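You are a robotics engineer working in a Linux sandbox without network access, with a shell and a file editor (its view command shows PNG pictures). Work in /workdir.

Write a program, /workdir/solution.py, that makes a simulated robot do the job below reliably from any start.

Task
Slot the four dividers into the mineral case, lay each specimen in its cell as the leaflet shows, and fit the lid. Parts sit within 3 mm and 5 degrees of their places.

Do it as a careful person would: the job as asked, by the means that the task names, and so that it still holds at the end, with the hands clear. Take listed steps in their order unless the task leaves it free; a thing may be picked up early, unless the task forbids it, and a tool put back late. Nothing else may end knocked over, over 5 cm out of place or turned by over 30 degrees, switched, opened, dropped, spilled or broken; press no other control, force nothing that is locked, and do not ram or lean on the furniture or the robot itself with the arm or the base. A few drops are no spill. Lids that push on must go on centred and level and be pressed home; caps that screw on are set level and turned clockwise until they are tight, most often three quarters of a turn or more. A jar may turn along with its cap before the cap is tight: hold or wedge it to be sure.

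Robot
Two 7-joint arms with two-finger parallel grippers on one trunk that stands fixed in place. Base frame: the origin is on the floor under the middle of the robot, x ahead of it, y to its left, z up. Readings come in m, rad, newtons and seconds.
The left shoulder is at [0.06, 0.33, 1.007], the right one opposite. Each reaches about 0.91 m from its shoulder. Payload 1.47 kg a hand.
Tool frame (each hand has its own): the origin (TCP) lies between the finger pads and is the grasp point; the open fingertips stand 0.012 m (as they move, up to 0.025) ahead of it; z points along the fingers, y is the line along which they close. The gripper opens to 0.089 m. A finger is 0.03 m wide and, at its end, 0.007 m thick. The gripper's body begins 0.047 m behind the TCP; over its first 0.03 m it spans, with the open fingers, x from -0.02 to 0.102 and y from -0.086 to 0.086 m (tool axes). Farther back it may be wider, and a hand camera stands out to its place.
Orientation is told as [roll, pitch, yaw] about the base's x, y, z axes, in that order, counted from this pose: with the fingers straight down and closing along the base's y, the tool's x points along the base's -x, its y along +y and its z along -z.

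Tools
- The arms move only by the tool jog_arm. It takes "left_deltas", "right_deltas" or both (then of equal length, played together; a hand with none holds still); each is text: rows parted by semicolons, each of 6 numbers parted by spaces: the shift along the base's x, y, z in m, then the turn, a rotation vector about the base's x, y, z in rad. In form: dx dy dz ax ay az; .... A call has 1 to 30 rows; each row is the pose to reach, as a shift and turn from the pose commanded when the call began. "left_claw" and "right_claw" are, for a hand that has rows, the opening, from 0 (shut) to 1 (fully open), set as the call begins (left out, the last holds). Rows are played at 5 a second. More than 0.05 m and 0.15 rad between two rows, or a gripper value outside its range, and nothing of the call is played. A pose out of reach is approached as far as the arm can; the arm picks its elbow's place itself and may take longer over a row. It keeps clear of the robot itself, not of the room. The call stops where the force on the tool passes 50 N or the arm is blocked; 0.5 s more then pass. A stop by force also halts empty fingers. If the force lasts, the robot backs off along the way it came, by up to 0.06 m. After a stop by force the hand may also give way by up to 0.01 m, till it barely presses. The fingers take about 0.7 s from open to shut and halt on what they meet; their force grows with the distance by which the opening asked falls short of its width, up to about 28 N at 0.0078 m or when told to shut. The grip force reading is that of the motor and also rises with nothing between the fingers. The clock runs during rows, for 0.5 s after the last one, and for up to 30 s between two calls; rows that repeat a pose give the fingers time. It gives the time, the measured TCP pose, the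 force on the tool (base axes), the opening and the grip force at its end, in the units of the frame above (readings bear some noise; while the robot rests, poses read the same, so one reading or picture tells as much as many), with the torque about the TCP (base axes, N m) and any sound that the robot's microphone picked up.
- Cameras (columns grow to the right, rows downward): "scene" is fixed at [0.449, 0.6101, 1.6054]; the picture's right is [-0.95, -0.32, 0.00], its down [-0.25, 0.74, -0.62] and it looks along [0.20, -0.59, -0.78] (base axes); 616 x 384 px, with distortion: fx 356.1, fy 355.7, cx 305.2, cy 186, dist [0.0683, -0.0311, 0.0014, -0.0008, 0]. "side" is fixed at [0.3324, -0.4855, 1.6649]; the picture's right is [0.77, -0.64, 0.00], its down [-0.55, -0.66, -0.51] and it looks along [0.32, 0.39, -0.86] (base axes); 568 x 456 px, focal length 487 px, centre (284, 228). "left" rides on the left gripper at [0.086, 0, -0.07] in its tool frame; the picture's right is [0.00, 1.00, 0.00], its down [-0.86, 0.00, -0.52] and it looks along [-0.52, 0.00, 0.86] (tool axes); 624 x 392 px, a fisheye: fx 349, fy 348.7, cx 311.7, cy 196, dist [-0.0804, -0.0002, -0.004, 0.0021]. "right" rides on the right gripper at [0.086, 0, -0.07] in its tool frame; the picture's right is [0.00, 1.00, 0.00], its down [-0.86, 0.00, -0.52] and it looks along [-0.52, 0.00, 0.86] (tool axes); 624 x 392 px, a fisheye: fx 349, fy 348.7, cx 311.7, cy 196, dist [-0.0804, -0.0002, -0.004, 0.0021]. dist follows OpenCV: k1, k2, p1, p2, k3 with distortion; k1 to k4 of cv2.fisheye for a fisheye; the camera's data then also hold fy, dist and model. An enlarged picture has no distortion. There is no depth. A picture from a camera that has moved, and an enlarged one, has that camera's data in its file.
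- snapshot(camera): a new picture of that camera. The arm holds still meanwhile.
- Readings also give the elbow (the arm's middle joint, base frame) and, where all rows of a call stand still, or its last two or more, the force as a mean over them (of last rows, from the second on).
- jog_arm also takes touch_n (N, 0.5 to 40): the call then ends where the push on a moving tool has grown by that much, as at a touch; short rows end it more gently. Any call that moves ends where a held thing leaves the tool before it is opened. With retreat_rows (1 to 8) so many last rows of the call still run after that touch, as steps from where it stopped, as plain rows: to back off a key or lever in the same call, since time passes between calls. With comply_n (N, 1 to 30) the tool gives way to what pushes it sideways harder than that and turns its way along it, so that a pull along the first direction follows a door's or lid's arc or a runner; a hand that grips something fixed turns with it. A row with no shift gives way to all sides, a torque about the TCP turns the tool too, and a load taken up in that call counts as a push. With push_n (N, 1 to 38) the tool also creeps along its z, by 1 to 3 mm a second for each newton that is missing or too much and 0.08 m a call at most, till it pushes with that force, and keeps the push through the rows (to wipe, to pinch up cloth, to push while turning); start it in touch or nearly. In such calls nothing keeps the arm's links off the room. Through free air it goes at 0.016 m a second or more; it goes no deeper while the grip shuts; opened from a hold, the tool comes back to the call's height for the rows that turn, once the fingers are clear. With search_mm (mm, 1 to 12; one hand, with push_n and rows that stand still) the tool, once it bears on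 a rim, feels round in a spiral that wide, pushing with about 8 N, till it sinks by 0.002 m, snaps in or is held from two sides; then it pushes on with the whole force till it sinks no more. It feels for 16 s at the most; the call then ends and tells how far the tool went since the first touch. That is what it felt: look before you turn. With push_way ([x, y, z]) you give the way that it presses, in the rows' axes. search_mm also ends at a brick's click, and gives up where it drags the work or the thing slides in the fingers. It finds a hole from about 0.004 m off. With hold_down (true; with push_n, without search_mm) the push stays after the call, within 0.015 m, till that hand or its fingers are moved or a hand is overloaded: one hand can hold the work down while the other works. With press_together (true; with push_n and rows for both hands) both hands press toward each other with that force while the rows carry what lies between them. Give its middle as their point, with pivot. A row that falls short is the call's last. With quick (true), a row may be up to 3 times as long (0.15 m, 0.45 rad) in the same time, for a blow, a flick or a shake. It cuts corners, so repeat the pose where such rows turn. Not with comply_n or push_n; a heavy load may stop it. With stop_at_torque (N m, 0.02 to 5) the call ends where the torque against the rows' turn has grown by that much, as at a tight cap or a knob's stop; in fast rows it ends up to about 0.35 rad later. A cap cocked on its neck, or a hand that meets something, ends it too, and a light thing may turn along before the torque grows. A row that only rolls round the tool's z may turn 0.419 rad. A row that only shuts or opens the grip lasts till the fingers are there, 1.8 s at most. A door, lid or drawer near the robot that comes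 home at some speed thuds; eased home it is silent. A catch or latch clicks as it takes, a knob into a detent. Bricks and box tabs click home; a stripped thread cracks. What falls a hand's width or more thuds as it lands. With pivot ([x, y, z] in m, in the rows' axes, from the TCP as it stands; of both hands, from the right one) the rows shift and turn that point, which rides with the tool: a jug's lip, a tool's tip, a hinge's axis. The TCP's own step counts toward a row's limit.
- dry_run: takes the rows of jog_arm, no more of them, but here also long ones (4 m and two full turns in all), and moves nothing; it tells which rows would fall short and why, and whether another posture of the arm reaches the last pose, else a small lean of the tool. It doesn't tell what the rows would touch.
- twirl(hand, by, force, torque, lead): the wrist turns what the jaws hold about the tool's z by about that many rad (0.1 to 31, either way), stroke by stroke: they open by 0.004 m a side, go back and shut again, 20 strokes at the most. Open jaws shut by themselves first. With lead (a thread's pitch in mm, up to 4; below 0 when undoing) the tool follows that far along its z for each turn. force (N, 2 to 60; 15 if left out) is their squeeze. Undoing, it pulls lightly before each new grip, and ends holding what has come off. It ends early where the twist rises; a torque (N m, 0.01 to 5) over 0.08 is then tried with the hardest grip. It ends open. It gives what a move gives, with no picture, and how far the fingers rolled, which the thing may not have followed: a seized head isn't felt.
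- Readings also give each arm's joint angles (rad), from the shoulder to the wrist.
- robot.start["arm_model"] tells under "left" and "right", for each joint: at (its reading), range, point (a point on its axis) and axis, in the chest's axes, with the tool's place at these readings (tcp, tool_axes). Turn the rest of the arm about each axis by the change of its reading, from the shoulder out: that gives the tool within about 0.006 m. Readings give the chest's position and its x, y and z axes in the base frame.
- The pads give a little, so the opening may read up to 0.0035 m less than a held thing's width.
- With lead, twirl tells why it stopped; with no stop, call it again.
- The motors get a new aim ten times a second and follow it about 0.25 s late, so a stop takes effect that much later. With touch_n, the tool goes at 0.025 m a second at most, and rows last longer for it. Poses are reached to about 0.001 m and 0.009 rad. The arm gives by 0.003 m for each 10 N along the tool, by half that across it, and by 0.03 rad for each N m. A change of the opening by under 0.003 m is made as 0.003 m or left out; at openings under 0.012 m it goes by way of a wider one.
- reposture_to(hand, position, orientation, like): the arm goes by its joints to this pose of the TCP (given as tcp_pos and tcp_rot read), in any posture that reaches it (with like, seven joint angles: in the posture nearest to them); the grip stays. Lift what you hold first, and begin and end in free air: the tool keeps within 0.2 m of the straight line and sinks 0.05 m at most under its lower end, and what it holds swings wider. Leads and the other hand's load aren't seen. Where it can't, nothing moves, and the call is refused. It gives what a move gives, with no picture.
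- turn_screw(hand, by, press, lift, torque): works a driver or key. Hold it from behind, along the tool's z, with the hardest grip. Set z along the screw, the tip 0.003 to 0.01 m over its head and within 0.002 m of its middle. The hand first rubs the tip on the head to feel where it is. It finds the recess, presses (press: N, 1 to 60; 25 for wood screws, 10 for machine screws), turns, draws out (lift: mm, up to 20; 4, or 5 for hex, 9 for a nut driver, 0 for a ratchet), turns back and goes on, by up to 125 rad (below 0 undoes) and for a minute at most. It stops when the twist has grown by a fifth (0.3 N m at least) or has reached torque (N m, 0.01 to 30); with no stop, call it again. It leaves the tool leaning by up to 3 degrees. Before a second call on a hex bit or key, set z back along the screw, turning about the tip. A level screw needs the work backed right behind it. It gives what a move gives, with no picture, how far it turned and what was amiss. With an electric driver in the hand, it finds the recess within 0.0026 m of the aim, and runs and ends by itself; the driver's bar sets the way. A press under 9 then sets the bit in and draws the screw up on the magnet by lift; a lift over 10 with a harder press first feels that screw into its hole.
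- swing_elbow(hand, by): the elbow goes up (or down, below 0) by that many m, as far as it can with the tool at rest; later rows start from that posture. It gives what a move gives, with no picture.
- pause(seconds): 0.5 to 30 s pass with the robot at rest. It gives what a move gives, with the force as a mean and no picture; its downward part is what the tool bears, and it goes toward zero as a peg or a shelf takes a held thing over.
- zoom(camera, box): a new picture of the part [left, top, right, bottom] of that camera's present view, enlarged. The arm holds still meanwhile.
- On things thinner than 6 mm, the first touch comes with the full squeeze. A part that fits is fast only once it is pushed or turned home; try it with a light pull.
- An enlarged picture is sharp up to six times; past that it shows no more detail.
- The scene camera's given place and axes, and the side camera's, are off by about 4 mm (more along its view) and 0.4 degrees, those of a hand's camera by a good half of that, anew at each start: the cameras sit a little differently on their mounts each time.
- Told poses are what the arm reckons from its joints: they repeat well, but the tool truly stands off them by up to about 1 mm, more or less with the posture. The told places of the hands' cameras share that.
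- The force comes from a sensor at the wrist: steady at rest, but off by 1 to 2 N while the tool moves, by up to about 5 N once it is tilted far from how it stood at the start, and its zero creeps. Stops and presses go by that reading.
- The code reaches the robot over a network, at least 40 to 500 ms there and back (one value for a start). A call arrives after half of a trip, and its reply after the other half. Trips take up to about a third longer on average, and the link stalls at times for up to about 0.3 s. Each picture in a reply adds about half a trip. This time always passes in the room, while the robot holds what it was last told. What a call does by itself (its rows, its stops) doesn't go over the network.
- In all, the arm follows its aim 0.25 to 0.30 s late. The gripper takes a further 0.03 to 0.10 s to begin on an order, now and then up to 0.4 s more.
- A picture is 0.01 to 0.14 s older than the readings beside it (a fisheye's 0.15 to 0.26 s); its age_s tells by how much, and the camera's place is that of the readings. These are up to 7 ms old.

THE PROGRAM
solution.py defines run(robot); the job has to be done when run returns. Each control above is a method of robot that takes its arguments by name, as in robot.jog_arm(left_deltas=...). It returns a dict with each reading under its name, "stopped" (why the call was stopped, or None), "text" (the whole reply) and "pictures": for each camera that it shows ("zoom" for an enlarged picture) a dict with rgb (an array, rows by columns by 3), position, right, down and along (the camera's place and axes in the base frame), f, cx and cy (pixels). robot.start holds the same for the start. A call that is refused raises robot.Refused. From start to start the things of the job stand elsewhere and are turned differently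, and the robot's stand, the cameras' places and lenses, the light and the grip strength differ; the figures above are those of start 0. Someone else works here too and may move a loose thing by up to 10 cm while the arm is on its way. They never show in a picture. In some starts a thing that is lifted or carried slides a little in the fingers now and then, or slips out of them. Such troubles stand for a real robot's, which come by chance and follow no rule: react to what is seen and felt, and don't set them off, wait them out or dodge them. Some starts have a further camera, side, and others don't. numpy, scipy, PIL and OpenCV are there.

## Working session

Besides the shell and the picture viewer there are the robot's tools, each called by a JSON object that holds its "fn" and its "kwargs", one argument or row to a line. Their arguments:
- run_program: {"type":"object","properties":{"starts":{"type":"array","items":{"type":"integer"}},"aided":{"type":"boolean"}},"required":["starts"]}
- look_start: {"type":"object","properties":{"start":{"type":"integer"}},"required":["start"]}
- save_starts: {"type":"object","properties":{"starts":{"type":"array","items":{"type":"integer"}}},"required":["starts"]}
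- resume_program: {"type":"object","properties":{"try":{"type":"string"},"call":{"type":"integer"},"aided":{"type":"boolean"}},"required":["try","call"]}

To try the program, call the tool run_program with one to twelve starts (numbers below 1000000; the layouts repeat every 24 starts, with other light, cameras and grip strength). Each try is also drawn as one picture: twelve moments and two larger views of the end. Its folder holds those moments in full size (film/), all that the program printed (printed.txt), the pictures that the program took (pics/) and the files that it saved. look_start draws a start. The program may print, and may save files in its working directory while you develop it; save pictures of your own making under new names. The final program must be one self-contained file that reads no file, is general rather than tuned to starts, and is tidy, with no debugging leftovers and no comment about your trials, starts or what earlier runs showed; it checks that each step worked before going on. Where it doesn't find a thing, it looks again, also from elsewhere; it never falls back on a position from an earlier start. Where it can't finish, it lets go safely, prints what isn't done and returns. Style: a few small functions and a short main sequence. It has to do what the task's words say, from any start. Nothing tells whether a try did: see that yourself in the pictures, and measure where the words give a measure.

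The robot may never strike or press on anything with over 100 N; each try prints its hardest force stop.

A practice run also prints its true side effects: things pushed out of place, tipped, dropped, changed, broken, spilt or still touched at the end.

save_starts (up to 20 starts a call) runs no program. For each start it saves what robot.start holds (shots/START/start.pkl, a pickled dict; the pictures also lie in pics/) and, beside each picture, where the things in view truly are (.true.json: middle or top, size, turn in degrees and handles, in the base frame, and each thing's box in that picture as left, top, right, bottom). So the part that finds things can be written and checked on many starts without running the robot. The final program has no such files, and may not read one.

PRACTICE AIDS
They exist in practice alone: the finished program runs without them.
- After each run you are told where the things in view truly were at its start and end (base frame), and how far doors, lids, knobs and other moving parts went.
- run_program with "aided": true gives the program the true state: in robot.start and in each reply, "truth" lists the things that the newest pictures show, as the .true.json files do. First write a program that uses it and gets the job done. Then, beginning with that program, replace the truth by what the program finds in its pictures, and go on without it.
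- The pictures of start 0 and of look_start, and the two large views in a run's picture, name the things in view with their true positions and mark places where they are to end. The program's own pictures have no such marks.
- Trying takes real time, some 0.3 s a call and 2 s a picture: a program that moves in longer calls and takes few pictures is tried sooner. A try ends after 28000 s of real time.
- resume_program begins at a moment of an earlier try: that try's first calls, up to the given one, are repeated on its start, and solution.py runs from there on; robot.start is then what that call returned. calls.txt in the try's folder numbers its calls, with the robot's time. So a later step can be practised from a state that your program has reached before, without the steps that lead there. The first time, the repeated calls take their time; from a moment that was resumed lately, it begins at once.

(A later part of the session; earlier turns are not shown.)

View /workdir/tmp/v1.png

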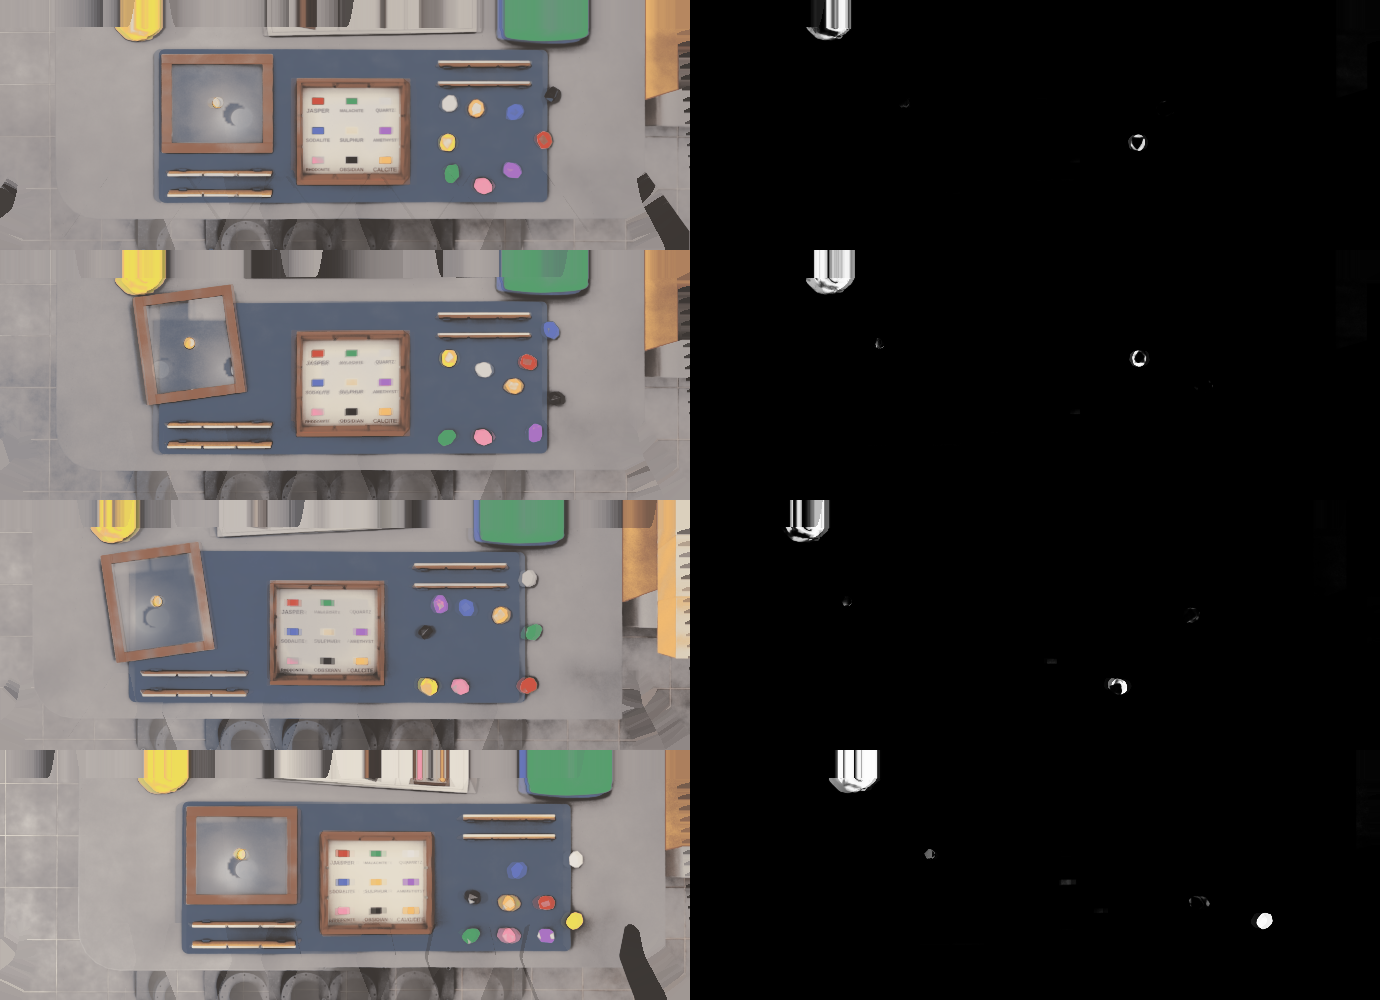

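```bash
cd /workdir && wc -l src/*.py && cat src/head.py src/consts.py src/geom.py src/view.py
```

```text
  191 src/arm.py
   17 src/consts.py
   98 src/geom.py
   17 src/head.py
  415 src/job.py
  307 src/kit.py
   40 src/stones.py
  201 src/view.py
 1286 total
"""Fit the dividers, the specimens and the lid into the mineral case.

Every part goes the same way: it is found and measured with the hand cameras, gripped, measured again
in the hand, lowered by touch and looked at in its place. Lengths are in m, poses are 4x4 matrices.
"""
from collections import namedtuple
from contextlib import suppress
from copy import copy
from itertools import product

import cv2
import numpy as np
from numpy.linalg import inv, norm
from scipy.ndimage import distance_transform_edt, uniform_filter1d
from scipy.optimize import least_squares
from scipy.spatial import ConvexHull
from scipy.spatial.transform import Rotation

UP = np.array([0, 0, 1.0])
DOWN = np.diag([1.0, -1, -1, 1])
OPEN = 0.089                  # the gripper's full opening
BOARD = 0.748                 # height of the craft board's top; the table is 8 mm lower
FLOOR, RIM = 0.0085, 0.039    # the case's floor and rim above the board
WARM = np.array([2, 0, -2.0])  # the step in log colour from the board or the table to wood
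BRIGHT, YELLOW = np.array([1.3, 1.3, 1.3]), np.array([1, 4, -5.0])
HOPELESS = 100                 # the cost of a move that can't be made
RANDOM = np.random.default_rng(0)

COLOURS = {
    "board": (87, 97, 115), "table": (157, 150, 149), "lining": (235, 224, 200), "frame": (150, 105, 85),
    "quartz": (240, 236, 232), "malachite": (85, 160, 108), "jasper": (205, 85, 68), "amethyst": (170, 115, 195),
    "sulphur": (238, 222, 90), "sodalite": (105, 120, 190), "calcite": (245, 190, 115), "obsidian": (60, 55, 52),
    "rhodonite": (242, 155, 176)}
PALE = ("lining", "quartz", "calcite", "sulphur")  # what the dividers and the case's lining can look like


# ---------------------------------------------------------------- geometry

def pose(at=(0, 0, 0), turn=(0, 0, 0)):
    """The pose with this position and rotation vector, or a stack of them."""
    at, turn = np.broadcast_arrays(np.array(at, float), np.array(turn, float))
    T = np.zeros(at.shape[:-1] + (4, 4))
    T[..., :3, :3], T[..., :3, 3], T[..., 3, 3] = Rotation.from_rotvec(turn.copy()).as_matrix(), at, 1
    return T


def turn_of(T):
    return Rotation.from_matrix(T[..., :3, :3]).as_rotvec()


def yaw_of(T):
    return np.arctan2(T[..., 1, 0] - T[..., 0, 1], T[..., 0, 0] + T[..., 1, 1])


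def put(T, points):
    return np.asarray(points, float) @ np.swapaxes(T[..., :3, :3], -1, -2) + (T[:, None, :3, 3] if T.ndim > 2 else T[:3, 3])


def nudge(T, shift=(0, 0, 0), turn=(0, 0, 0)):
    """T shifted, and turned about its own origin, along the base's axes."""
    return pose(T[..., :3, 3] + shift, turn) @ pose(-T[..., :3, 3]) @ T


def blend(A, B, share):
    """The pose, or the poses, that lie this share of the way from A to B."""
    return nudge(A, np.multiply.outer(share, (B - A)[:3, 3]), np.multiply.outer(share, turn_of(B @ inv(A))))


def apart(A, B):
    """The distance and the angle between two poses."""
    return norm(A[:3, 3] - B[:3, 3]), norm(turn_of(inv(A) @ B))


def wrap(angle):
    return (angle + np.pi) % (2 * np.pi) - np.pi


def box(size, middle=(0, 0, 0), step=np.inf):
    """The corners of a box, or a grid of points in it."""
    counts = np.maximum(np.ceil(np.divide(size, step)), 1).astype(int) + 1
    return np.array(list(product(*(np.linspace(-.5, .5, count) for count in counts)))) * size + middle


def frame(size, width, middle):
    """The four bars of a rectangular frame."""
    return [box(np.where(axis, width, size), middle + side * (np.array(size) - width) / 2 * axis)
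            for axis in np.eye(3)[:2] for side in (-1, 1)]


def faces(corners):
    """The planes of a convex body, as rows of outward normal and offset."""
    return np.unique(ConvexHull(corners).equations.round(5), axis=0)


def clearance(points, solids):
    """How far each set of points keeps from the solids and from all that is under them, up to 1 cm."""
    flat = np.float32(points.reshape(-1, 3).T)
    gaps, least, most = np.full(flat.shape[1], 0.01), flat.min(1, initial=9), flat.max(1, initial=-9)
    for corners in solids:
        low, high = np.float32(corners.min(0) - (0.01, 0.01, 9)), np.float32(corners.max(0) + 0.01)
        if (low < most).all() and (least < high).all():
            near = np.flatnonzero(((flat > low[:, None]) & (flat < high[:, None])).all(0))
            planes = faces(np.r_[corners, corners * [1, 1, 0]])
            gaps[near] = np.minimum(gaps[near], (planes[:, :3] @ flat[:, near] + planes[:, 3:]).max(0))
    return gaps.reshape(points.shape[:-1]).min(-1)


def search(cost, size, count=2500):
    """The point of a unit cube, of so many dimensions, with about the least cost."""
    tries = RANDOM.random((count, size))
    for _ in range(7):
        best = tries[np.argsort(cost(tries))[:20]]
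        steps = RANDOM.normal(size=(240, size)) * 10 ** RANDOM.uniform(-2.7, -0.7, (240, size))
        tries = np.r_[best, np.clip(np.repeat(best, 12, 0) + steps, 0, 1)]
    return best[:1]


def between(shares, *ranges):
    """The columns of shares from 0 to 1, each stretched to its range."""
    return [low + (high - low) * share for share, (low, high) in zip(shares.T, ranges)]


def tool_pose(at, heading, lean=(0, 0)):
    """A hand pointing down: its camera's side faces the heading, its fingers lean along x and y."""
    return pose(at, np.dot(lean, [(0, -1, 0), (1, 0, 0)])) @ pose(turn=np.multiply.outer(heading, UP)) @ DOWN


def attitude(T):
    """The heading and the lean of a tool pose."""
    x, y, z = np.moveaxis(T[..., :3, 2], -1, 0)
    ratio = 1 / np.sinc(np.arctan2(np.hypot(x, y), -z) / np.pi)
    return np.stack([yaw_of(T @ DOWN), x * ratio, y * ratio], -1)


# ---------------------------------------------------------------- pictures

def camera_pose(picture):
    axes = Rotation.from_matrix(np.c_[picture["right"], picture["down"], picture["along"]])
    return pose(picture["position"], axes.as_rotvec())


def shade(colour):
    """Colours as two hue terms and a brightness, each in units of how much it varies with the light."""
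    red, green, blue = np.moveaxis(np.log(np.add(colour, 12.0)), -1, 0)
    return np.stack([(red - green) / 0.1, (blue - green) / 0.1, (red + green + blue) / 0.8], -1)


def likeness(colour):
    """For each of the known colours, how likely it is that a pixel shows it."""
    miss = ((shade(colour)[..., None, :] - shade(list(COLOURS.values()))) ** 2).sum(-1)
    chance = (1 + miss / 4) ** -4
    return dict(zip(COLOURS, np.moveaxis(chance / chance.sum(-1, keepdims=True), -1, 0)))


def sample(image, pixels, beyond=0):
    """An image's values at a 2-d array of pixels."""
    return cv2.remap(image, np.float32(pixels), None, cv2.INTER_LINEAR, borderValue=beyond)


class View:
    """An undistorted picture with the pose of its camera and the fingers that stand in it."""

    def __init__(self, picture, mount, hand):
        self.camera, self.hand = camera_pose(picture) @ mount, hand
        self.f, self.centre = picture["f"], np.array([picture["cx"], picture["cy"]]) - 0.5
        self.rgb = cv2.GaussianBlur(picture["rgb"].astype(np.float32), (0, 0), 0.8)
        self.free = np.ones(self.rgb.shape[:2], np.uint8)

    def pixels(self, points):
        seen = (points - self.camera[:3, 3]) @ self.camera[:3, :3]
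        return seen[..., :2] / np.maximum(seen[..., 2:], 1e-3) * self.f + self.centre

    def scale(self, point):
        """Pixels per metre at a point."""
        return self.f / norm(point - self.camera[:3, 3])

    def past(self, solids, points=None):
        """This view without the fingers and these solids, or just those that may hide these points."""
        view = copy(self)
        view.free = self.free.copy()
        for corners in self.hand + solids:
            planes = faces(corners)
            if points is None or (np.vstack([points, self.camera[:3, 3]]) @ planes[:, :3].T + planes[:, 3]).min(0).max() < -0.003:
                hull = cv2.convexHull(self.pixels(corners).clip(-2e4, 2e4).astype(np.int32))
                cv2.fillConvexPoly(view.free, hull, 0)
                cv2.polylines(view.free, [hull], True, 0, int(0.003 * self.scale(corners.mean(0))) + 1)
        return view

    def colours(self, pixels):
        """The colours at a 2-d array of pixels, and which of them can be seen."""
        return sample(self.rgb, pixels), sample(self.free, pixels) > 0

    def line_gaps(self, point):
        """For each pixel, how far it is from a long straight edge, at the scale of things near a point."""
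        blank, scale = np.ones_like(self.free), self.scale(point)
        for channel in (0, 2):
            lines = cv2.createLineSegmentDetector(quant=1.0).detect(np.uint8(80 * np.log(self.rgb[..., channel] + 12) - 195))[0]
            cv2.polylines(blank, [np.int32(16 * ends) for ends in lines.reshape(-1, 2, 2) if norm(ends[0] - ends[1]) > 0.02 * scale], False, 0, shift=4)
        return cv2.distanceTransform(blank, cv2.DIST_L2, 3) / scale

    def tangents(self, pixels, normals):
        """The planes through the camera that touch an outline at these pixels: normals and offsets."""
        across = np.c_[normals, -((pixels - self.centre) * normals).sum(1) / self.f] @ self.camera[:3, :3].T
        across /= norm(across, axis=1, keepdims=True)
        return np.c_[across, across @ self.camera[:3, 3]]


def creases(corners, eye):
    """Both ends of the sharp edges that a convex body shows to the eye within its outline."""
    hull = ConvexHull(corners)
    front, normals, beside = hull.equations @ np.r_[eye, 1] > 0, hull.equations[:, :3], hull.neighbors
    sharp = (normals[:, None] * normals[beside]).sum(2) < 0.93
    face, corner = np.nonzero(sharp & front[:, None] & front[beside] & (beside > np.arange(len(front))[:, None]))
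    return corners[hull.simplices[face[:, None], (corner[:, None] + (1, 2)) % 3]]


def outline(view, T, corners, creased):
    """Points along a convex body's outline in the picture, and its creases if asked: with pixels and normals."""
    ring = corners[cv2.convexHull(np.float32(view.pixels(put(T, corners))), returnPoints=False)[:, 0]]
    lines = np.stack([ring, np.roll(ring, -1, 0)], 1)
    if creased:
        lines = np.r_[lines, creases(corners, put(inv(T), view.camera[:3, 3]))]
    sides = np.diff(view.pixels(put(T, lines)), axis=1)[:, 0]
    lengths = norm(sides, axis=1)
    counts = np.clip(1.5 * np.sqrt(lengths) - 2, 0, 40).astype(int)
    side = np.repeat(np.arange(len(lines)), counts)
    share = np.concatenate([(np.arange(n) + 1) / (n + 1) for n in counts])[:, None]
    points = lines[side, 0] * (1 - share) + lines[side, 1] * share
    return points, view.pixels(put(T, points)), sides[side, ::-1] * [1, -1] / lengths[side, None]


def edges(view, T, corners, tint, reach):
    """Search across a body's outline for where its tint ends; without a tint, for any edge, at its creases too.

    Gives the outline's points, the pixels found for them, the normals and how clear each edge is (below 0: hidden).
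    """
    points, pixels, normals = outline(view, T, corners, tint is None)
    if not len(points):
        return points, pixels, normals, np.zeros(0)
    n, rows = int(np.clip(reach * view.scale(put(T, corners).mean(0)), 2, 60)) + 5, np.arange(len(points))
    colour, seen = view.colours(pixels[:, None] + np.arange(-n, n + 1)[:, None] * normals[:, None])
    level = uniform_filter1d(np.log(colour + 12), 3, axis=1)
    change = level[:, :-8] - level[:, 8:]
    drop = np.clip(3 * norm(change, axis=2) if tint is None else change @ tint, 0, 1) * seen[:, :-8] * seen[:, 8:]
    steep = norm(colour[:, 3:-5] - colour[:, 5:-3], axis=2)
    at = (np.sqrt(steep) * drop)[:, 1:-1].argmax(1) + 1
    for _ in range(2):
        at = np.clip(at + np.argmax([steep[rows, at + i] for i in (-1, 0, 1)], 0) - 1, 1, 2 * n - 9)
    before, peak, after = (steep[rows, at + i] for i in (-1, 0, 1))
    fine = np.clip((after - before) / np.maximum(2 * (2 * peak - before - after), 1e-6), -1, 1)
    found = pixels + (at + fine + 4 - n)[:, None] * normals
    return points, found, normals, np.where(seen[:, n - 5:n + 6].all(1), drop[rows, at], -1)


def fit(views, T, marks, slack, reaches):
    """Move the pose T until the outlines of its marks, (corners, tint), lie on edges in the views.

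    slack is how far T may be off, as shifts along and turns about its own axes; the cameras of all but
    the last view may be a little off too. Gives the pose and the share of outline that is borne out.
    """
    start, slack = T, np.r_[slack, np.full(3 * len(views) - 3, 0.0005), 0, 0, 0]
    step, shifts = 0 * slack, np.zeros((len(views), 3))
    for reach in reaches:
        rows = []
        for index, view in enumerate(views):
            for corners, tint in marks(T, view.camera[:3, 3]) if callable(marks) else marks:
                points, found, normals, clear = edges(view, nudge(T, shifts[index]), corners, tint, reach)
                rows.append(np.c_[points, view.tangents(found, normals), clear, np.full(len(clear), index)])
        rows = np.vstack(rows)
        points, across, (offset, clear, index) = rows[:, :3], rows[:, 3:6], rows[:, 6:].T
        if (clear > 0).sum() < 12:
            return start, 0.0
        own = (np.eye(len(views))[index.astype(int), :, None] * across[:, None]).reshape(len(points), -1)
        for _ in range(4):
            miss = (put(T, points) * across).sum(1) + own @ shifts.ravel() - offset
            slope = np.c_[across @ start[:3, :3], np.cross(points, across @ T[:3, :3]), own] * slack
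            weight = (clear > 0.3) * clear / (1 + (miss / (reach / 4)) ** 2) ** 2 / (reach / 2) ** 2
            step -= np.linalg.solve(slope.T * weight @ slope + np.eye(len(step)), slope.T @ (weight * miss) + step)
            shift, turn, *shifts = (step * slack).reshape(-1, 3)
            T, shifts = start @ pose(shift, turn), np.array(shifts)
    return T, np.mean((abs(miss) < reach / 2) & (clear > 0.3)) / max(np.mean(clear >= 0), 0.4)


def ring(size, width, weight):
    """A stencil of four strips along the inside of a rectangle's sides."""
    return [(np.ptp(bar, axis=0)[:2], bar.mean(0)[:2], weight / 4) for bar in frame((*size, 0), width, 0)]


def match(chart, stencil, yaw, step):
    """Slide a turned stencil of weighted rectangles, (size, middle, weight), over a chart."""
    half = int(max(norm(np.abs(middle) + np.divide(size, 2)) for size, middle, _ in stencil) / step) + 1
    cells, kernel = np.dstack(np.mgrid[-half:half + 1, -half:half + 1]) * step @ pose(turn=yaw * UP)[:2, :2], 0
    for size, middle, weight in stencil:
        mask = np.clip((np.divide(size, 2) - abs(cells - middle)) / step + 0.5, 0, 1).prod(-1)
        kernel = kernel + weight * mask / mask.sum()
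    return cv2.filter2D(np.float32(chart), -1, kernel, borderType=cv2.BORDER_REPLICATE)


class Chart:
    """Several views laid together as one map of the table's colours, seen from straight above."""
    step = 0.002
    cells = np.stack(np.meshgrid(np.arange(0.44, 0.94, step), np.arange(-0.72, 0.66, step), [BOARD + 0.018],
                                 indexing="ij"), -1)[:, :, 0]

    def __init__(self, views):
        self.maps, total = dict.fromkeys(COLOURS, 0), 0
        for view in views:
            colour, seen = view.past([]).colours(view.pixels(self.cells))
            shown = colour[seen & (self.cells[..., 0] < 0.84)]
            board = np.median(shown[np.argsort(shown[:, 0] - shown[:, 2])[:len(shown) // 8]], axis=0)
            colour = colour * np.clip(COLOURS["board"] / board, 0.7, 1.4)
            weight = seen / norm(self.cells - view.camera[:3, 3], axis=2) ** 16
            self.maps = {name: self.maps[name] + weight * like for name, like in likeness(colour).items()}
            total = total + weight
        nearest = tuple(distance_transform_edt(total == 0, return_indices=True)[1])
        self.maps = {name: like[nearest] / total[nearest] for name, like in self.maps.items()}

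    def under(self, solids):
        """Which cells lie under or close beside these solids."""
        mask = np.zeros(self.cells.shape[:2], np.uint8)
        for corners in solids:
            cv2.fillConvexPoly(mask, cv2.convexHull(np.int32((corners - self.cells[0, 0])[:, 1::-1] / self.step)), 1)
        return cv2.dilate(mask, np.ones((7, 7)))

    def find(self, part, chance):
        """The pose at which all of a part's stencils match best, weighed by each cell's chance, or None."""
        chart = sum(self.maps[name] for name in part.colours)
        scores = chance * np.array([np.min([match(chart, stencil, yaw, self.step) for stencil in part.stencils], 0)
                                    for yaw in part.yaws])
        turn, row, column = np.unravel_index(scores.argmax(), scores.shape)
        if scores.max() > 0.05:
            return pose([*self.cells[row, column, :2], BOARD + part.height], part.yaws[turn] * UP)
        return None
```

```bash
cd /workdir && cat src/kit.py && cut -c1-200 src/stones.py
```

```text
# ---------------------------------------------------------------- the parts

Grips = namedtuple("Grips", "take hold width cost")  # tool poses on a part: as it is taken and once it is held


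def pinch(heading, pitch, tips, width):
    """Tool poses, turned and pitched about the closing line, with the middle of the fingertips at these points."""
    return pose(tips, np.outer(heading, UP)) @ pose(turn=np.outer(-pitch, (0, 1, 0))) @ DOWN @ pose(-tip(width) * UP)


class Part:
    """A rigid thing: its convex solids, what shows of it, its places in the case and where it was last seen."""
    yaws = np.radians(np.arange(-90, 90, 3))
    distance, zenith, span = 0.26, 0.45, 0.34  # how it is looked at
    slack = (0.01, 0.01, 0.01, 0.05, 0.05, 0.05)
    reaches = (0.012, 0.006, 0.003, 0.0015, 0.001)
    proof = 0.55                              # the share of its outline that has to be seen
    leeway = np.zeros(6)                      # how far beside its place it may be set
    play = np.ones(3)                         # the axes along which it can lie beside its place
    easy = 20                                 # the cost of a move up to which no better one is sought
    pose = None

    def bodies(self):
        return [] if self.pose is None else [put(self.pose, corners) for corners in self.solids]

    def screens(self):
        """The solids that hide what is behind them."""
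        return self.bodies()

    def footprint(self, T, margin):
        """Points all over the area that it takes up when turned so, a little above what it would lie on."""
        low, high = self.solids[0].min(0), self.solids[0].max(0)
        return box(high - low + margin, (high + low) / 2, 0.015) @ T[:3, :3].T * (1, 1, 0) + 0.009 * UP

    def guesses(self, views):
        return [self.pose]

    def rightings(self, tilt):
        """The angles by which it may be turned back toward upright in one move."""
        return [tilt] if tilt < 0.9 else [min(tilt, 1.4), 0.9, 0.5]

    def presses(self, start, shares):
        """Shut fingertips set on top of it."""
        heading, x, y, *aside = between(shares, (-3.3, 3.3), *[(-0.6, 0.6)] * 2, *[(-0.008, 0.008)] * 2)
        turns = pose(turn=turn_of(inv(start))) @ tool_pose((0, 0, 0), heading, np.c_[x, y])
        holds = turns @ pose(np.c_[(*aside, (turns[:, :3, 2] @ self.solids[0].T).min(1) - tip(0))])
        return Grips(holds, holds, 0 * x, 20 * (x ** 2 + y ** 2) + 200 * norm(aside, axis=0))

    def best(self, views, guesses, slack, marks=None):
        """The pose that explains the views best, and how well; the first guess is the likeliest."""
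        fits = [fit(views, T, marks or self.marks, slack, self.reaches) for T in guesses]
        return fits[np.argmax([support + 0.05 * (index == 0) for index, (_, support) in enumerate(fits)])]

    def measure(self, views, guesses=None):
        return self.best(views, guesses or self.guesses(views), self.slack)

    def refine(self, views, slack):
        """The pose within this slack of the last one that explains the views, and how well."""
        return fit(views, self.pose, self.marks, slack, self.reaches[1:])


class Board(Part):
    """The craft board, with the table, the leaflet behind it and the bench on its right."""
    name, colours, height = "board", ["board"], 0.0
    stencils = [ring((0.32, 0.78), 0.012, 1) + ring((0.344, 0.804), 0.012, -1)]
    yaws = np.radians(np.arange(-30, 31, 2))
    slack = (0.02, 0.02, 0.001, 0.001, 0.001, 0.05)
    marks = [(box((0.32, 0.78, 0.008), (0, 0, -0.004)), -3 * WARM)]
    solids = [marks[0][0], box((2, 2, 0.01), (0, 0, -0.013)), box((0.8, 0.4, 0.18), (0.28, -0.78, 0.08)),
              np.r_[box((0.2, 1.1, 0), (0.29, 0, 0)), box((0.05, 0.5, 0), (0.37, 0, 0.28))]]
    area = box((0.39, 1.1, 0.01), (-0.01, 0, 0))

    def screens(self):
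        return []


class Case(Part):
    name, colours, height = "case", PALE, 0.0
    labels = {name: box((0.0141, 0.0238, 0.0001), (*cell, 0.009))
              for name, cell in zip(SPECIMENS, product((0.06, 0, -0.06), (0.068, 0, -0.068)))}
    stencils = [ring((0.176, 0.2), 0.03, 1) + ring((0.206, 0.23), 0.015, -1)]
    slack = (0.01, 0.01, 0.008, 0.02, 0.02, 0.05)
    solids = frame((0.198, 0.222, RIM), 0.011, (0, 0, RIM / 2)) + [box((0.198, 0.222, FLOOR), (0, 0, FLOOR / 2))]

    def __init__(self):
        self.signs = {"walls": (box((0.198, 0.222, RIM), (0, 0, RIM / 2)), WARM)}
        self.marks = self.signs.values()
        for name, corners in self.labels.items():
            self.show(name, corners)

    def show(self, name, corners):
        """Use what stands out from the lining by its hue as a mark: first its label, later its specimen."""
        hue = np.log(np.add(COLOURS[name], 12) / np.add(COLOURS["lining"], 12)) @ (np.eye(3) - 1 / 3)
        if norm(hue) > 0.2:
            self.signs[name] = (corners, 5 * hue / (hue @ hue))

    def screens(self):
        return self.bodies()[:-1]

    def guesses(self, views):
        return [self.pose @ pose(turn=turn * UP) for turn in (0, np.pi)]


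class Divider(Part):
    colours, height = PALE, 0.012
    slack = (0.01, 0.01, 0.01, 0.3, 0.1, 0.05)
    slide = (0.01, 0.0002, 0.01, 0.002, 0.1, 0.001)  # how it may shift in the fingers
    zenith, release, elbowroom, play = 0.65, 0.012, 0.01, (0, 1, 1)
    lead, press = 0.022, 6.0                 # the depth of its guides and the force to seat it

    def __init__(self, name, length, middle, yaw):
        self.name, self.length = name, length
        self.places = pose((*middle, FLOOR + self.height), (yaw * UP, (yaw + np.pi) * UP))
        self.solids = [box((length, 0.004, 0.024))]
        self.marks = [(self.solids[0], None)]
        self.notches = [(side * 0.034, 0, 0.007) if length > 0.2 else (side * 0.03, 0, -0.007) for side in (-1, 1)]
        thirds = [[((length / 3, width), (along, across), weight) for width, across, weight in
                   ((0.006, 0, 0.8), (0.024, 0, 0.3), (0.004, -0.02, -0.55), (0.004, 0.02, -0.55))]
                  for along in (-length / 3, 0, length / 3)]
        ends = [[((length, 0.006), (0, 0), 0.5), ((0.01, 0.006), (side * (length / 2 - 0.006), 0), 0.5),
                 ((0.01, 0.006), (side * (length / 2 + 0.008), 0), -0.5)] for side in (-1, 1)]
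        self.stencils = thirds + ends

    def shading(self, T, eye):
        """The long faces that show to an eye: the upper one is brighter than all round it, a side is yellower."""
        size, sight = np.ptp(self.solids[0], axis=0), put(inv(T), eye)[1:] / norm(eye - T[:3, 3])
        for normal, width in zip(np.eye(3)[1:] * np.sign(sight)[:, None], abs(sight) * (0.024, 0.004)):
            tint, least = (BRIGHT, 0.001) if T[2, :3] @ normal > 0.7 else (YELLOW, 0.004)
            if width > least:
                yield box(size * (normal == 0), normal * size / 2), tint

    def guesses(self, views):
        """The last pose, and poses near it, standing or fallen, that are pale and lie along lines in the views."""
        rails, core = box((self.length, 0.004, 0.024), step=(0.018, 1, 1)), box((self.length, 0, 0.016), step=(0.03, 1, 1))
        gaps = [np.where(view.free, 1 - np.exp(-view.line_gaps(self.pose[:3, 3]) / 0.003), 0.5) for view in views]
        pale = [sum(map(likeness(view.rgb[::3, ::3]).get, PALE)) for view in views]
        level = pose([*self.pose[:2, 3], BOARD], np.arctan2(self.pose[1, 0], self.pose[0, 0]) * UP)

        def poses(shares, scope):
            *at, yaw, pitch, roll = between(shares, *np.outer((1, 1, 0, 7, 3, 0), (-scope, scope))
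                                            + [(0, 0), (0, 0), (-0.006, 0.055), (0, 0), (0, 0), (-2, 2)])
            return level @ pose(np.transpose(at), Rotation.from_euler("ZYX", np.c_[yaw, pitch, roll]).as_rotvec())

        def cost(T):
            return sum(np.average(sample(gap, view.pixels(put(T, rails)), 0.5), 1,
                                  (put(inv(T), view.camera[None, :3, 3]) * rails > 0)[..., 1:].any(2))
                       - sample(like, view.pixels(put(T, core)) / 3, 0.5).mean(1) / 2
                       for view, gap, like in zip(views, gaps, pale))
        return [self.pose] + [poses(search(lambda shares: cost(poses(shares, scope)), 6), scope)[0]
                              for scope in np.linspace(0.015, 0.085, 8)]

    def notching(self, view, T):
        """How much its colour is broken where it has its notches in this pose."""
        facing = (0, 0.002 * np.sign(put(inv(T), view.camera[:3, 3])[1]), 0)
        colour, seen = view.colours(view.pixels(put(T, [box((0.02, 0, 0), notch, 0.001) + facing for notch in self.notches])))
        level = np.log(colour + 12)
        return (norm(level - np.median(level, 1, keepdims=True), axis=2) * seen).max(1).min()

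    def measure(self, views, guesses=None):
        return self.best(views, guesses or self.guesses(views), self.slack, self.shading)

    def best(self, views, guesses, slack, marks=None):
        """The best pose, turned over if the notches show on the other edge."""
        T, support = super().best(views, guesses, slack, marks)
        both = T @ pose(turn=[(0, 0, 0), (np.pi, 0, 0)])
        return max(both, key=lambda T: np.mean([self.notching(view, T) for view in views]) + 0.1 * T[2, 2]), support

    def rightings(self, tilt):
        """One that has fallen stays so, and one that stands on its head is toppled."""
        return [tilt if tilt < 1 else tilt - np.pi / 2 if tilt < 2.15 else 0.5]

    def grips(self, start, shares):
        if abs(start[2, 2]) < 0.55:
            return self.edge_grips(pose(turn=(-np.sign(start[2, 1]) * np.pi / 2, 0, 0)), shares)
        return self.face_grips(pose(turn=(np.pi * (start[2, 2] < 0), 0, 0)), shares)

    def face_grips(self, upright, shares):
        """Pinches on its faces. A leaning hand tips the divider, which its holder allows by 0.12 rad."""
        side, pitch, lean, along, height = between(shares, (0, 1), (-0.25, 0.6), (-0.4, 0.4), (-0.012, 0.012), (-0.009, 0.004))
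        height += 0.015 * abs(np.sin(pitch))
        holds = pinch(np.pi * side.round(), pitch, np.c_[along, 0 * along, height], 0.004)
        middle = height / 2 + 0.006
        pivot = np.outer(middle - (middle + 0.012) * 0.12 / np.maximum(abs(lean), 0.12), UP)
        takes = pose(pivot, np.outer(lean, (1, 0, 0))) @ pose(-pivot) @ holds
        costs = 12 * abs(lean) + 30 * abs(along) + 100 * abs(height + 0.006 - 0.02 * abs(lean)) + abs(pitch - 0.25)
        return Grips(upright @ takes, upright @ holds, 0.004 + 0 * pitch, costs + 1e3 * (height > 0.006))

    def edge_grips(self, flat, shares):
        """Pinches across its edges as it lies flat, far enough from its middle to leave that free."""
        side, pitch, lean, along, depth = between(shares, (0, 1), (-0.4, 0.4), (-0.09, 0.09), (-0.025, 0.025), (0.002, 0.007))
        height = 0.015 * abs(np.sin(pitch)) + 0.012 * abs(lean) - depth
        holds = flat @ pinch(np.pi * side.round(), pitch, np.c_[along + 0.052 * np.sign(along), 0 * along, height], 0.024)
        takes = flat @ pose(turn=np.outer(lean, (1, 0, 0))) @ inv(flat) @ holds
        costs = 40 * abs(lean) + 30 * abs(along) + 20 * abs(pitch) + 4e5 * (0.007 - depth) ** 2
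        return Grips(takes, holds, 0.024 + 0 * pitch, costs)

    def holders(self):
        """The blocks on the board between which it stands at first."""
        return [put(self.pose, box((0.024, 0.022, 0.008), (side * (self.length / 2 - 0.028), 0, -0.008)))
                for side in (-1, 1)]


class Lid(Part):
    name, colours, height = "lid", ["frame"], 0.013
    places = pose((0, 0, RIM + 0.007), (0 * UP, np.pi * UP))
    stencils = [ring((0.198, 0.222), 0.02, 1) + ring((0.158, 0.182), 0.01, -0.5) + ring((0.218, 0.242), 0.01, -0.5)]
    slack = (0.01, 0.01, 0.01, 0.1, 0.1, 0.05)
    slide = (0.003, 0.003, 0.003, 0.05, 0.05, 0.05)
    release, elbowroom = 0.012, 0.0
    lead, press = 0.003, 15.0
    solids = [box((0.198, 0.222, 0.013), (0, 0, -0.0065)), box((0.02, 0.02, 0.02), (0, 0, 0.01))]
    marks = [(box((0.198, 0.222, 0.008), (0, 0, -0.004)), WARM), (box((0.1594, 0.1834, 0)), -WARM)]

    def screens(self):
        bars = frame((0.198, 0.222, 0.013), 0.02, (0, 0, -0.0065))
        return [] if self.pose is None else [put(self.pose, corners) for corners in bars + self.solids[1:]]

    def guesses(self, views):
        return [nudge(self.pose, rise * UP, turn * UP) for rise in (0, 0.035) for turn in (0, np.pi / 2)]

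    def grips(self, start, shares):
        """Pinches on its knob."""
        heading, pitch = between(shares, (-np.pi, np.pi), (-0.2, 0.6))
        ahead = 0.007 * np.tan(pitch)
        tips = np.c_[ahead * np.cos(heading), ahead * np.sin(heading), 0.002 + 0.015 * abs(np.sin(pitch))]
        holds = pinch(heading, pitch, tips, 0.02)
        return Grips(holds, holds, 0.0215 + 0 * pitch, abs(pitch))


class Specimen(Part):
    height, yaws = 0.0105, [0.0]
    distance, span = 0.19, 0.1
    stencils = [[((0.026, 0.026), (0, 0), 1.5), ((0.056, 0.056), (0, 0), -1.5)]]
    slack = (0.004, 0.004, 0.004, 0.15, 0.15, 0.2)
    reaches, proof = (0.003, 0.002, 0.001, 0.0007, 0.0005), 0.5
    slide = (0.003, 0.003, 0.003, 0.15, 0.15, 0.15)
    release, elbowroom = 0.0025, 0.04
    lead, easy, leeway = -1, 4, (0.0015, 0.0015, 0, 0.05, 0.05, 0.03)
    turns = np.r_[Rotation.from_rotvec(np.outer(np.arange(0, 6.28, 0.05), UP)).as_matrix(),
                  Rotation.random(30000, random_state=1).as_matrix()]

    def __init__(self, name, case):
        self.name, self.colours, self.case = name, [name], case
        self.places = pose([case.labels[name].mean(0) * (1, 1, 0) + (0.003, 0, FLOOR + self.height)])
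        self.solids = [np.array([corner.split(",") for corner in SPECIMENS[name].split()], float) / 1e4]
        self.marks = [(self.solids[0], None)]
        ends = np.unique(np.sort(ConvexHull(self.solids[0]).simplices[:, [0, 1, 1, 2, 2, 0]].reshape(-1, 2)), axis=0)
        self.ridges = np.r_[self.solids[0], np.vstack(np.array([(1, 3), (2, 2), (3, 1)]) / 4 @ self.solids[0][ends])]

    def screens(self):
        return []

    def middle(self, views):
        """The point near its last place about which all views show most of its colour."""
        shifts, scores = box((0.08, 0.08, 0.03), step=0.002)[None], []
        for view in views:
            like = cv2.GaussianBlur(likeness(view.rgb[::4, ::4])[self.name], (0, 0), 0.0018 * view.scale(self.pose[:3, 3]))
            scores.append(sample(like, view.pixels(self.pose[:3, 3] + shifts) / 4))
        return self.pose[:3, 3] + shifts[0, np.argmax(np.mean(np.sqrt(scores), 0) - 2 * norm(shifts, axis=2))]

    def silhouette(self, view, middle):
        """The planes that touch the specimen's outline about its middle, where that is not hidden or on its label."""
        grid = np.dstack(np.meshgrid(np.arange(-90, 91), np.arange(-90, 91))) * 0.0003
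        pixels = view.pixels(middle) + grid * view.scale(middle)
        colour, seen = view.colours(pixels)
        radius, level = norm(grid, axis=2), np.log(colour + 12)
        labels = np.uint8(np.select([radius < 0.005, ~seen, radius < 0.014, radius < 0.025], [1, 0, 3, 2]))
        grey = level.mean(2, keepdims=True)
        cv2.grabCut(np.uint8(np.clip(128 + 45 * (grey - 4.5) + 170 * (level - grey), 0, 255)), labels, None,
                    np.zeros((1, 65)), np.zeros((1, 65)), 3, cv2.GC_INIT_WITH_MASK)
        inside = cv2.morphologyEx(labels & 1, cv2.MORPH_OPEN, cv2.getStructuringElement(cv2.MORPH_ELLIPSE, (7, 7)))
        blobs = cv2.connectedComponents(inside)[1]
        blob, normals = blobs == blobs[90, 90], pose(turn=np.outer(np.arange(0, 6.28, 0.2), UP))[:, :2, 0]
        outmost = (pixels[blob] @ normals.T).argmax(0)
        _, plain = view.past([put(self.case.pose, self.case.labels[self.name])]).colours(pixels)
        shown = cv2.erode(np.uint8(plain), np.ones((7, 7)))[blob][outmost] > 0
        return view.tangents(pixels[blob][outmost], normals)[shown]

    def guesses(self, views):
        """The last pose, and the turns of the specimen that best fill its silhouettes."""
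        middle = self.middle(views)
        planes = np.vstack([self.silhouette(view, middle) for view in views])
        across, offset = planes[:, :3], planes[:, 3] - planes[:, :3] @ middle
        gaps = offset - np.vstack([(across @ turns @ self.solids[0].T).max(2) for turns in np.array_split(self.turns, 20)])
        shifts, squares = np.zeros((len(gaps), 3)), (across[:, :, None] * across[:, None]).reshape(-1, 9)
        for spread in (0.003, 0.0015, 0.001, 0.0005):
            weights = 1 / (1 + ((gaps - shifts @ across.T) / spread) ** 2)
            shifts = np.linalg.solve((weights @ squares).reshape(-1, 3, 3) + 0.02 * np.eye(3), (weights * gaps @ across)[..., None])[..., 0]
        best = np.r_[np.argsort(-weights[:126].sum(1))[:2], np.argsort(-weights.sum(1))[:15]]
        return [self.pose, *pose(middle + shifts[best], Rotation.from_matrix(self.turns[best]).as_rotvec())]

    def grips(self, start, shares):
        """Grips from all sides, best where the pads meet it well behind their tips, at places opposite each other."""
        heading, pitch, roll, aside, depth = between(shares, (-3.3, 3.3), (-0.6, 1.05), (-0.45, 0.45), (-0.009, 0.009), (0, 0.014))
        turns = pose(turn=turn_of(inv(start))) @ pinch(heading, pitch, (0, 0, 0), 0) @ pose(turn=np.outer(roll, (1, 0, 0)))
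        points = self.ridges @ turns[:, :3, :3]
        across, padded = points[..., 1], points[..., 2] < depth[:, None] - 0.004
        weights = [(padded * np.exp(side * across / 0.0003))[..., None] for side in (-1, 1)]
        near, far = [(weight * points).sum(1) / weight.sum(1) for weight in weights]
        width, turns[:, :3, 3] = np.ptp(across, axis=1), 0
        holds = turns @ pose(np.c_[(near + far)[:, 0] / 2 + aside, across.max(1) - width / 2, depth - tip(width)])
        lowest = put(holds, np.concatenate(fingers(width), 1))[..., 2].min(1) + self.height
        missed = width - np.ptp(padded * across, axis=1)
        costs = (norm((far - near)[:, ::2], axis=1) / 0.008) ** 2 + (missed / 0.0007) ** 2 + 40 * abs(aside)
        return Grips(holds, holds, width, costs + 800 * np.maximum(0.002 - lowest, 0) * (start[2, 2] > 0.7))

# The specimens in the leaflet's order, far row first and from left to right, each with its corners
# (x,y,z in 0.1 mm) as the leaflet shows it lying in its cell.
SPECIMENS = {
    "jasper": """
        -33,-142,-105 106,76,-105 60,136,-105 -123,-91,-65 -23,-175,-52 113,-120,-61 146,24,-62 40,171,-49
        -83,145,-59 -137,68,-44 -138,67,-60 -141,53,-61 -140,0,20 18,-174,29 125,-86,20 131,90,30 50,163,17
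        -100,136,31 -115,-137,48 70,-65,103 126,95,43 126,102,40 -43,-90,117 25,115,110 -82,62,115""",
    "malachite": """
        -121,-57,-105 -5,-142,-105 108,-62,-105 110,43,-105 -19,149,-105 -119,60,-105 -143,-3,-43 -95,-162,-73
        60,-168,-47 137,-11,-44 99,128,-42 38,190,-68 -138,-29,24 -42,-186,19 -35,-191,16 1,180,29 -123,123,27
        -21,-120,104 65,-172,48 148,-12,49 83,136,48 39,90,104 -123,123,43 -128,103,36 -97,20,80 69,-59,113""",
    "quartz": """
        -23,-141,-105 -12,-148,-105 84,-108,-105 96,65,-105 12,147,-105 -73,121,-105 -140,-105,-61 -18,-174,-54
        -7,-176,-55 156,-8,-43 74,147,-56 -18,170,-67 -155,45,-44 -97,-152,34 92,-133,-34 133,-93,31 25,170,24
        -157,-16,44 -59,-78,98 -3,-175,49 135,50,43 74,68,103 -80,141,47 -83,62,93 49,-92,111""",
    "sodalite": """
        -128,-3,-105 -24,-138,-105 117,-14,-105 24,143,-105 -88,119,-105 -150,-6,-71 -89,-143,-51 34,-192,-47
        126,65,-67 11,183,-63 -3,192,-67 -109,119,-59 130,-116,-31 154,49,30 51,160,31 -134,52,21 -70,-84,103
        -108,-141,37 6,-167,43 117,-90,40 81,-45,84 -73,158,44 41,101,108 -86,44,119""",
    "sulphur": """
        -114,-68,-105 8,-141,-105 77,122,-105 5,163,-105 -124,-74,-46 -28,-173,-65 129,-110,-73 152,-5,-67
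        54,169,-39 -76,153,-48 -150,56,-66 65,-175,23 -108,127,27 -153,25,29 -74,-59,103 -83,-154,48 149,-75,50
        97,41,89 138,82,43 59,165,43 -35,114,98 19,-105,107""",
    "amethyst": """
        -124,-36,-105 -37,-147,-105 72,-124,-105 115,29,-105 34,145,-105 -71,124,-105 -141,-10,-47 -90,-154,-57
        134,-36,-50 98,133,-63 -26,168,-74 -105,-148,27 111,-132,21 -44,185,26 -135,74,28 -26,-109,103 -15,-178,44
        137,-3,52 77,69,82 72,167,42 -75,76,99 72,-59,111""",
    "rhodonite": """
        -5,-147,-105 83,-107,-105 116,50,-105 1,161,-105 -134,-107,-54 24,-185,-73 123,-77,-48 147,23,-55 84,165,-71
        -68,180,-46 -156,56,-48 -144,-44,23 59,-149,33 -124,89,21 -42,-175,41 45,-98,87 159,-19,37 78,81,97
        110,128,37 -31,178,39 -81,59,97 -57,-74,109 -49,-83,105""",
    "obsidian": """
        -47,-124,-105 101,-89,-105 116,46,-105 55,134,-105 -103,90,-105 -130,-54,-62 141,13,-47 106,160,-37
        -56,185,-46 -148,47,-56 -50,-165,24 -15,-185,-35 115,-117,19 116,-109,26 139,21,16 78,177,31 -80,-53,94
        -108,-116,36 75,93,96 -61,160,50 -144,38,43 28,-96,117 -41,99,116""",
    "calcite": """
        -118,-4,-105 -72,-118,-105 49,-127,-105 123,-12,-105 56,126,-105 -55,126,-105 27,-182,-49 133,-67,-58
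        121,119,-39 0,178,-64 -116,118,-37 -45,-179,16 -41,-179,19 117,-94,18 158,26,17 -59,165,31 -147,-88,52
        -1,-109,89 91,20,82 94,141,39 -51,106,104 -159,58,39 -85,-31,111"""}
```

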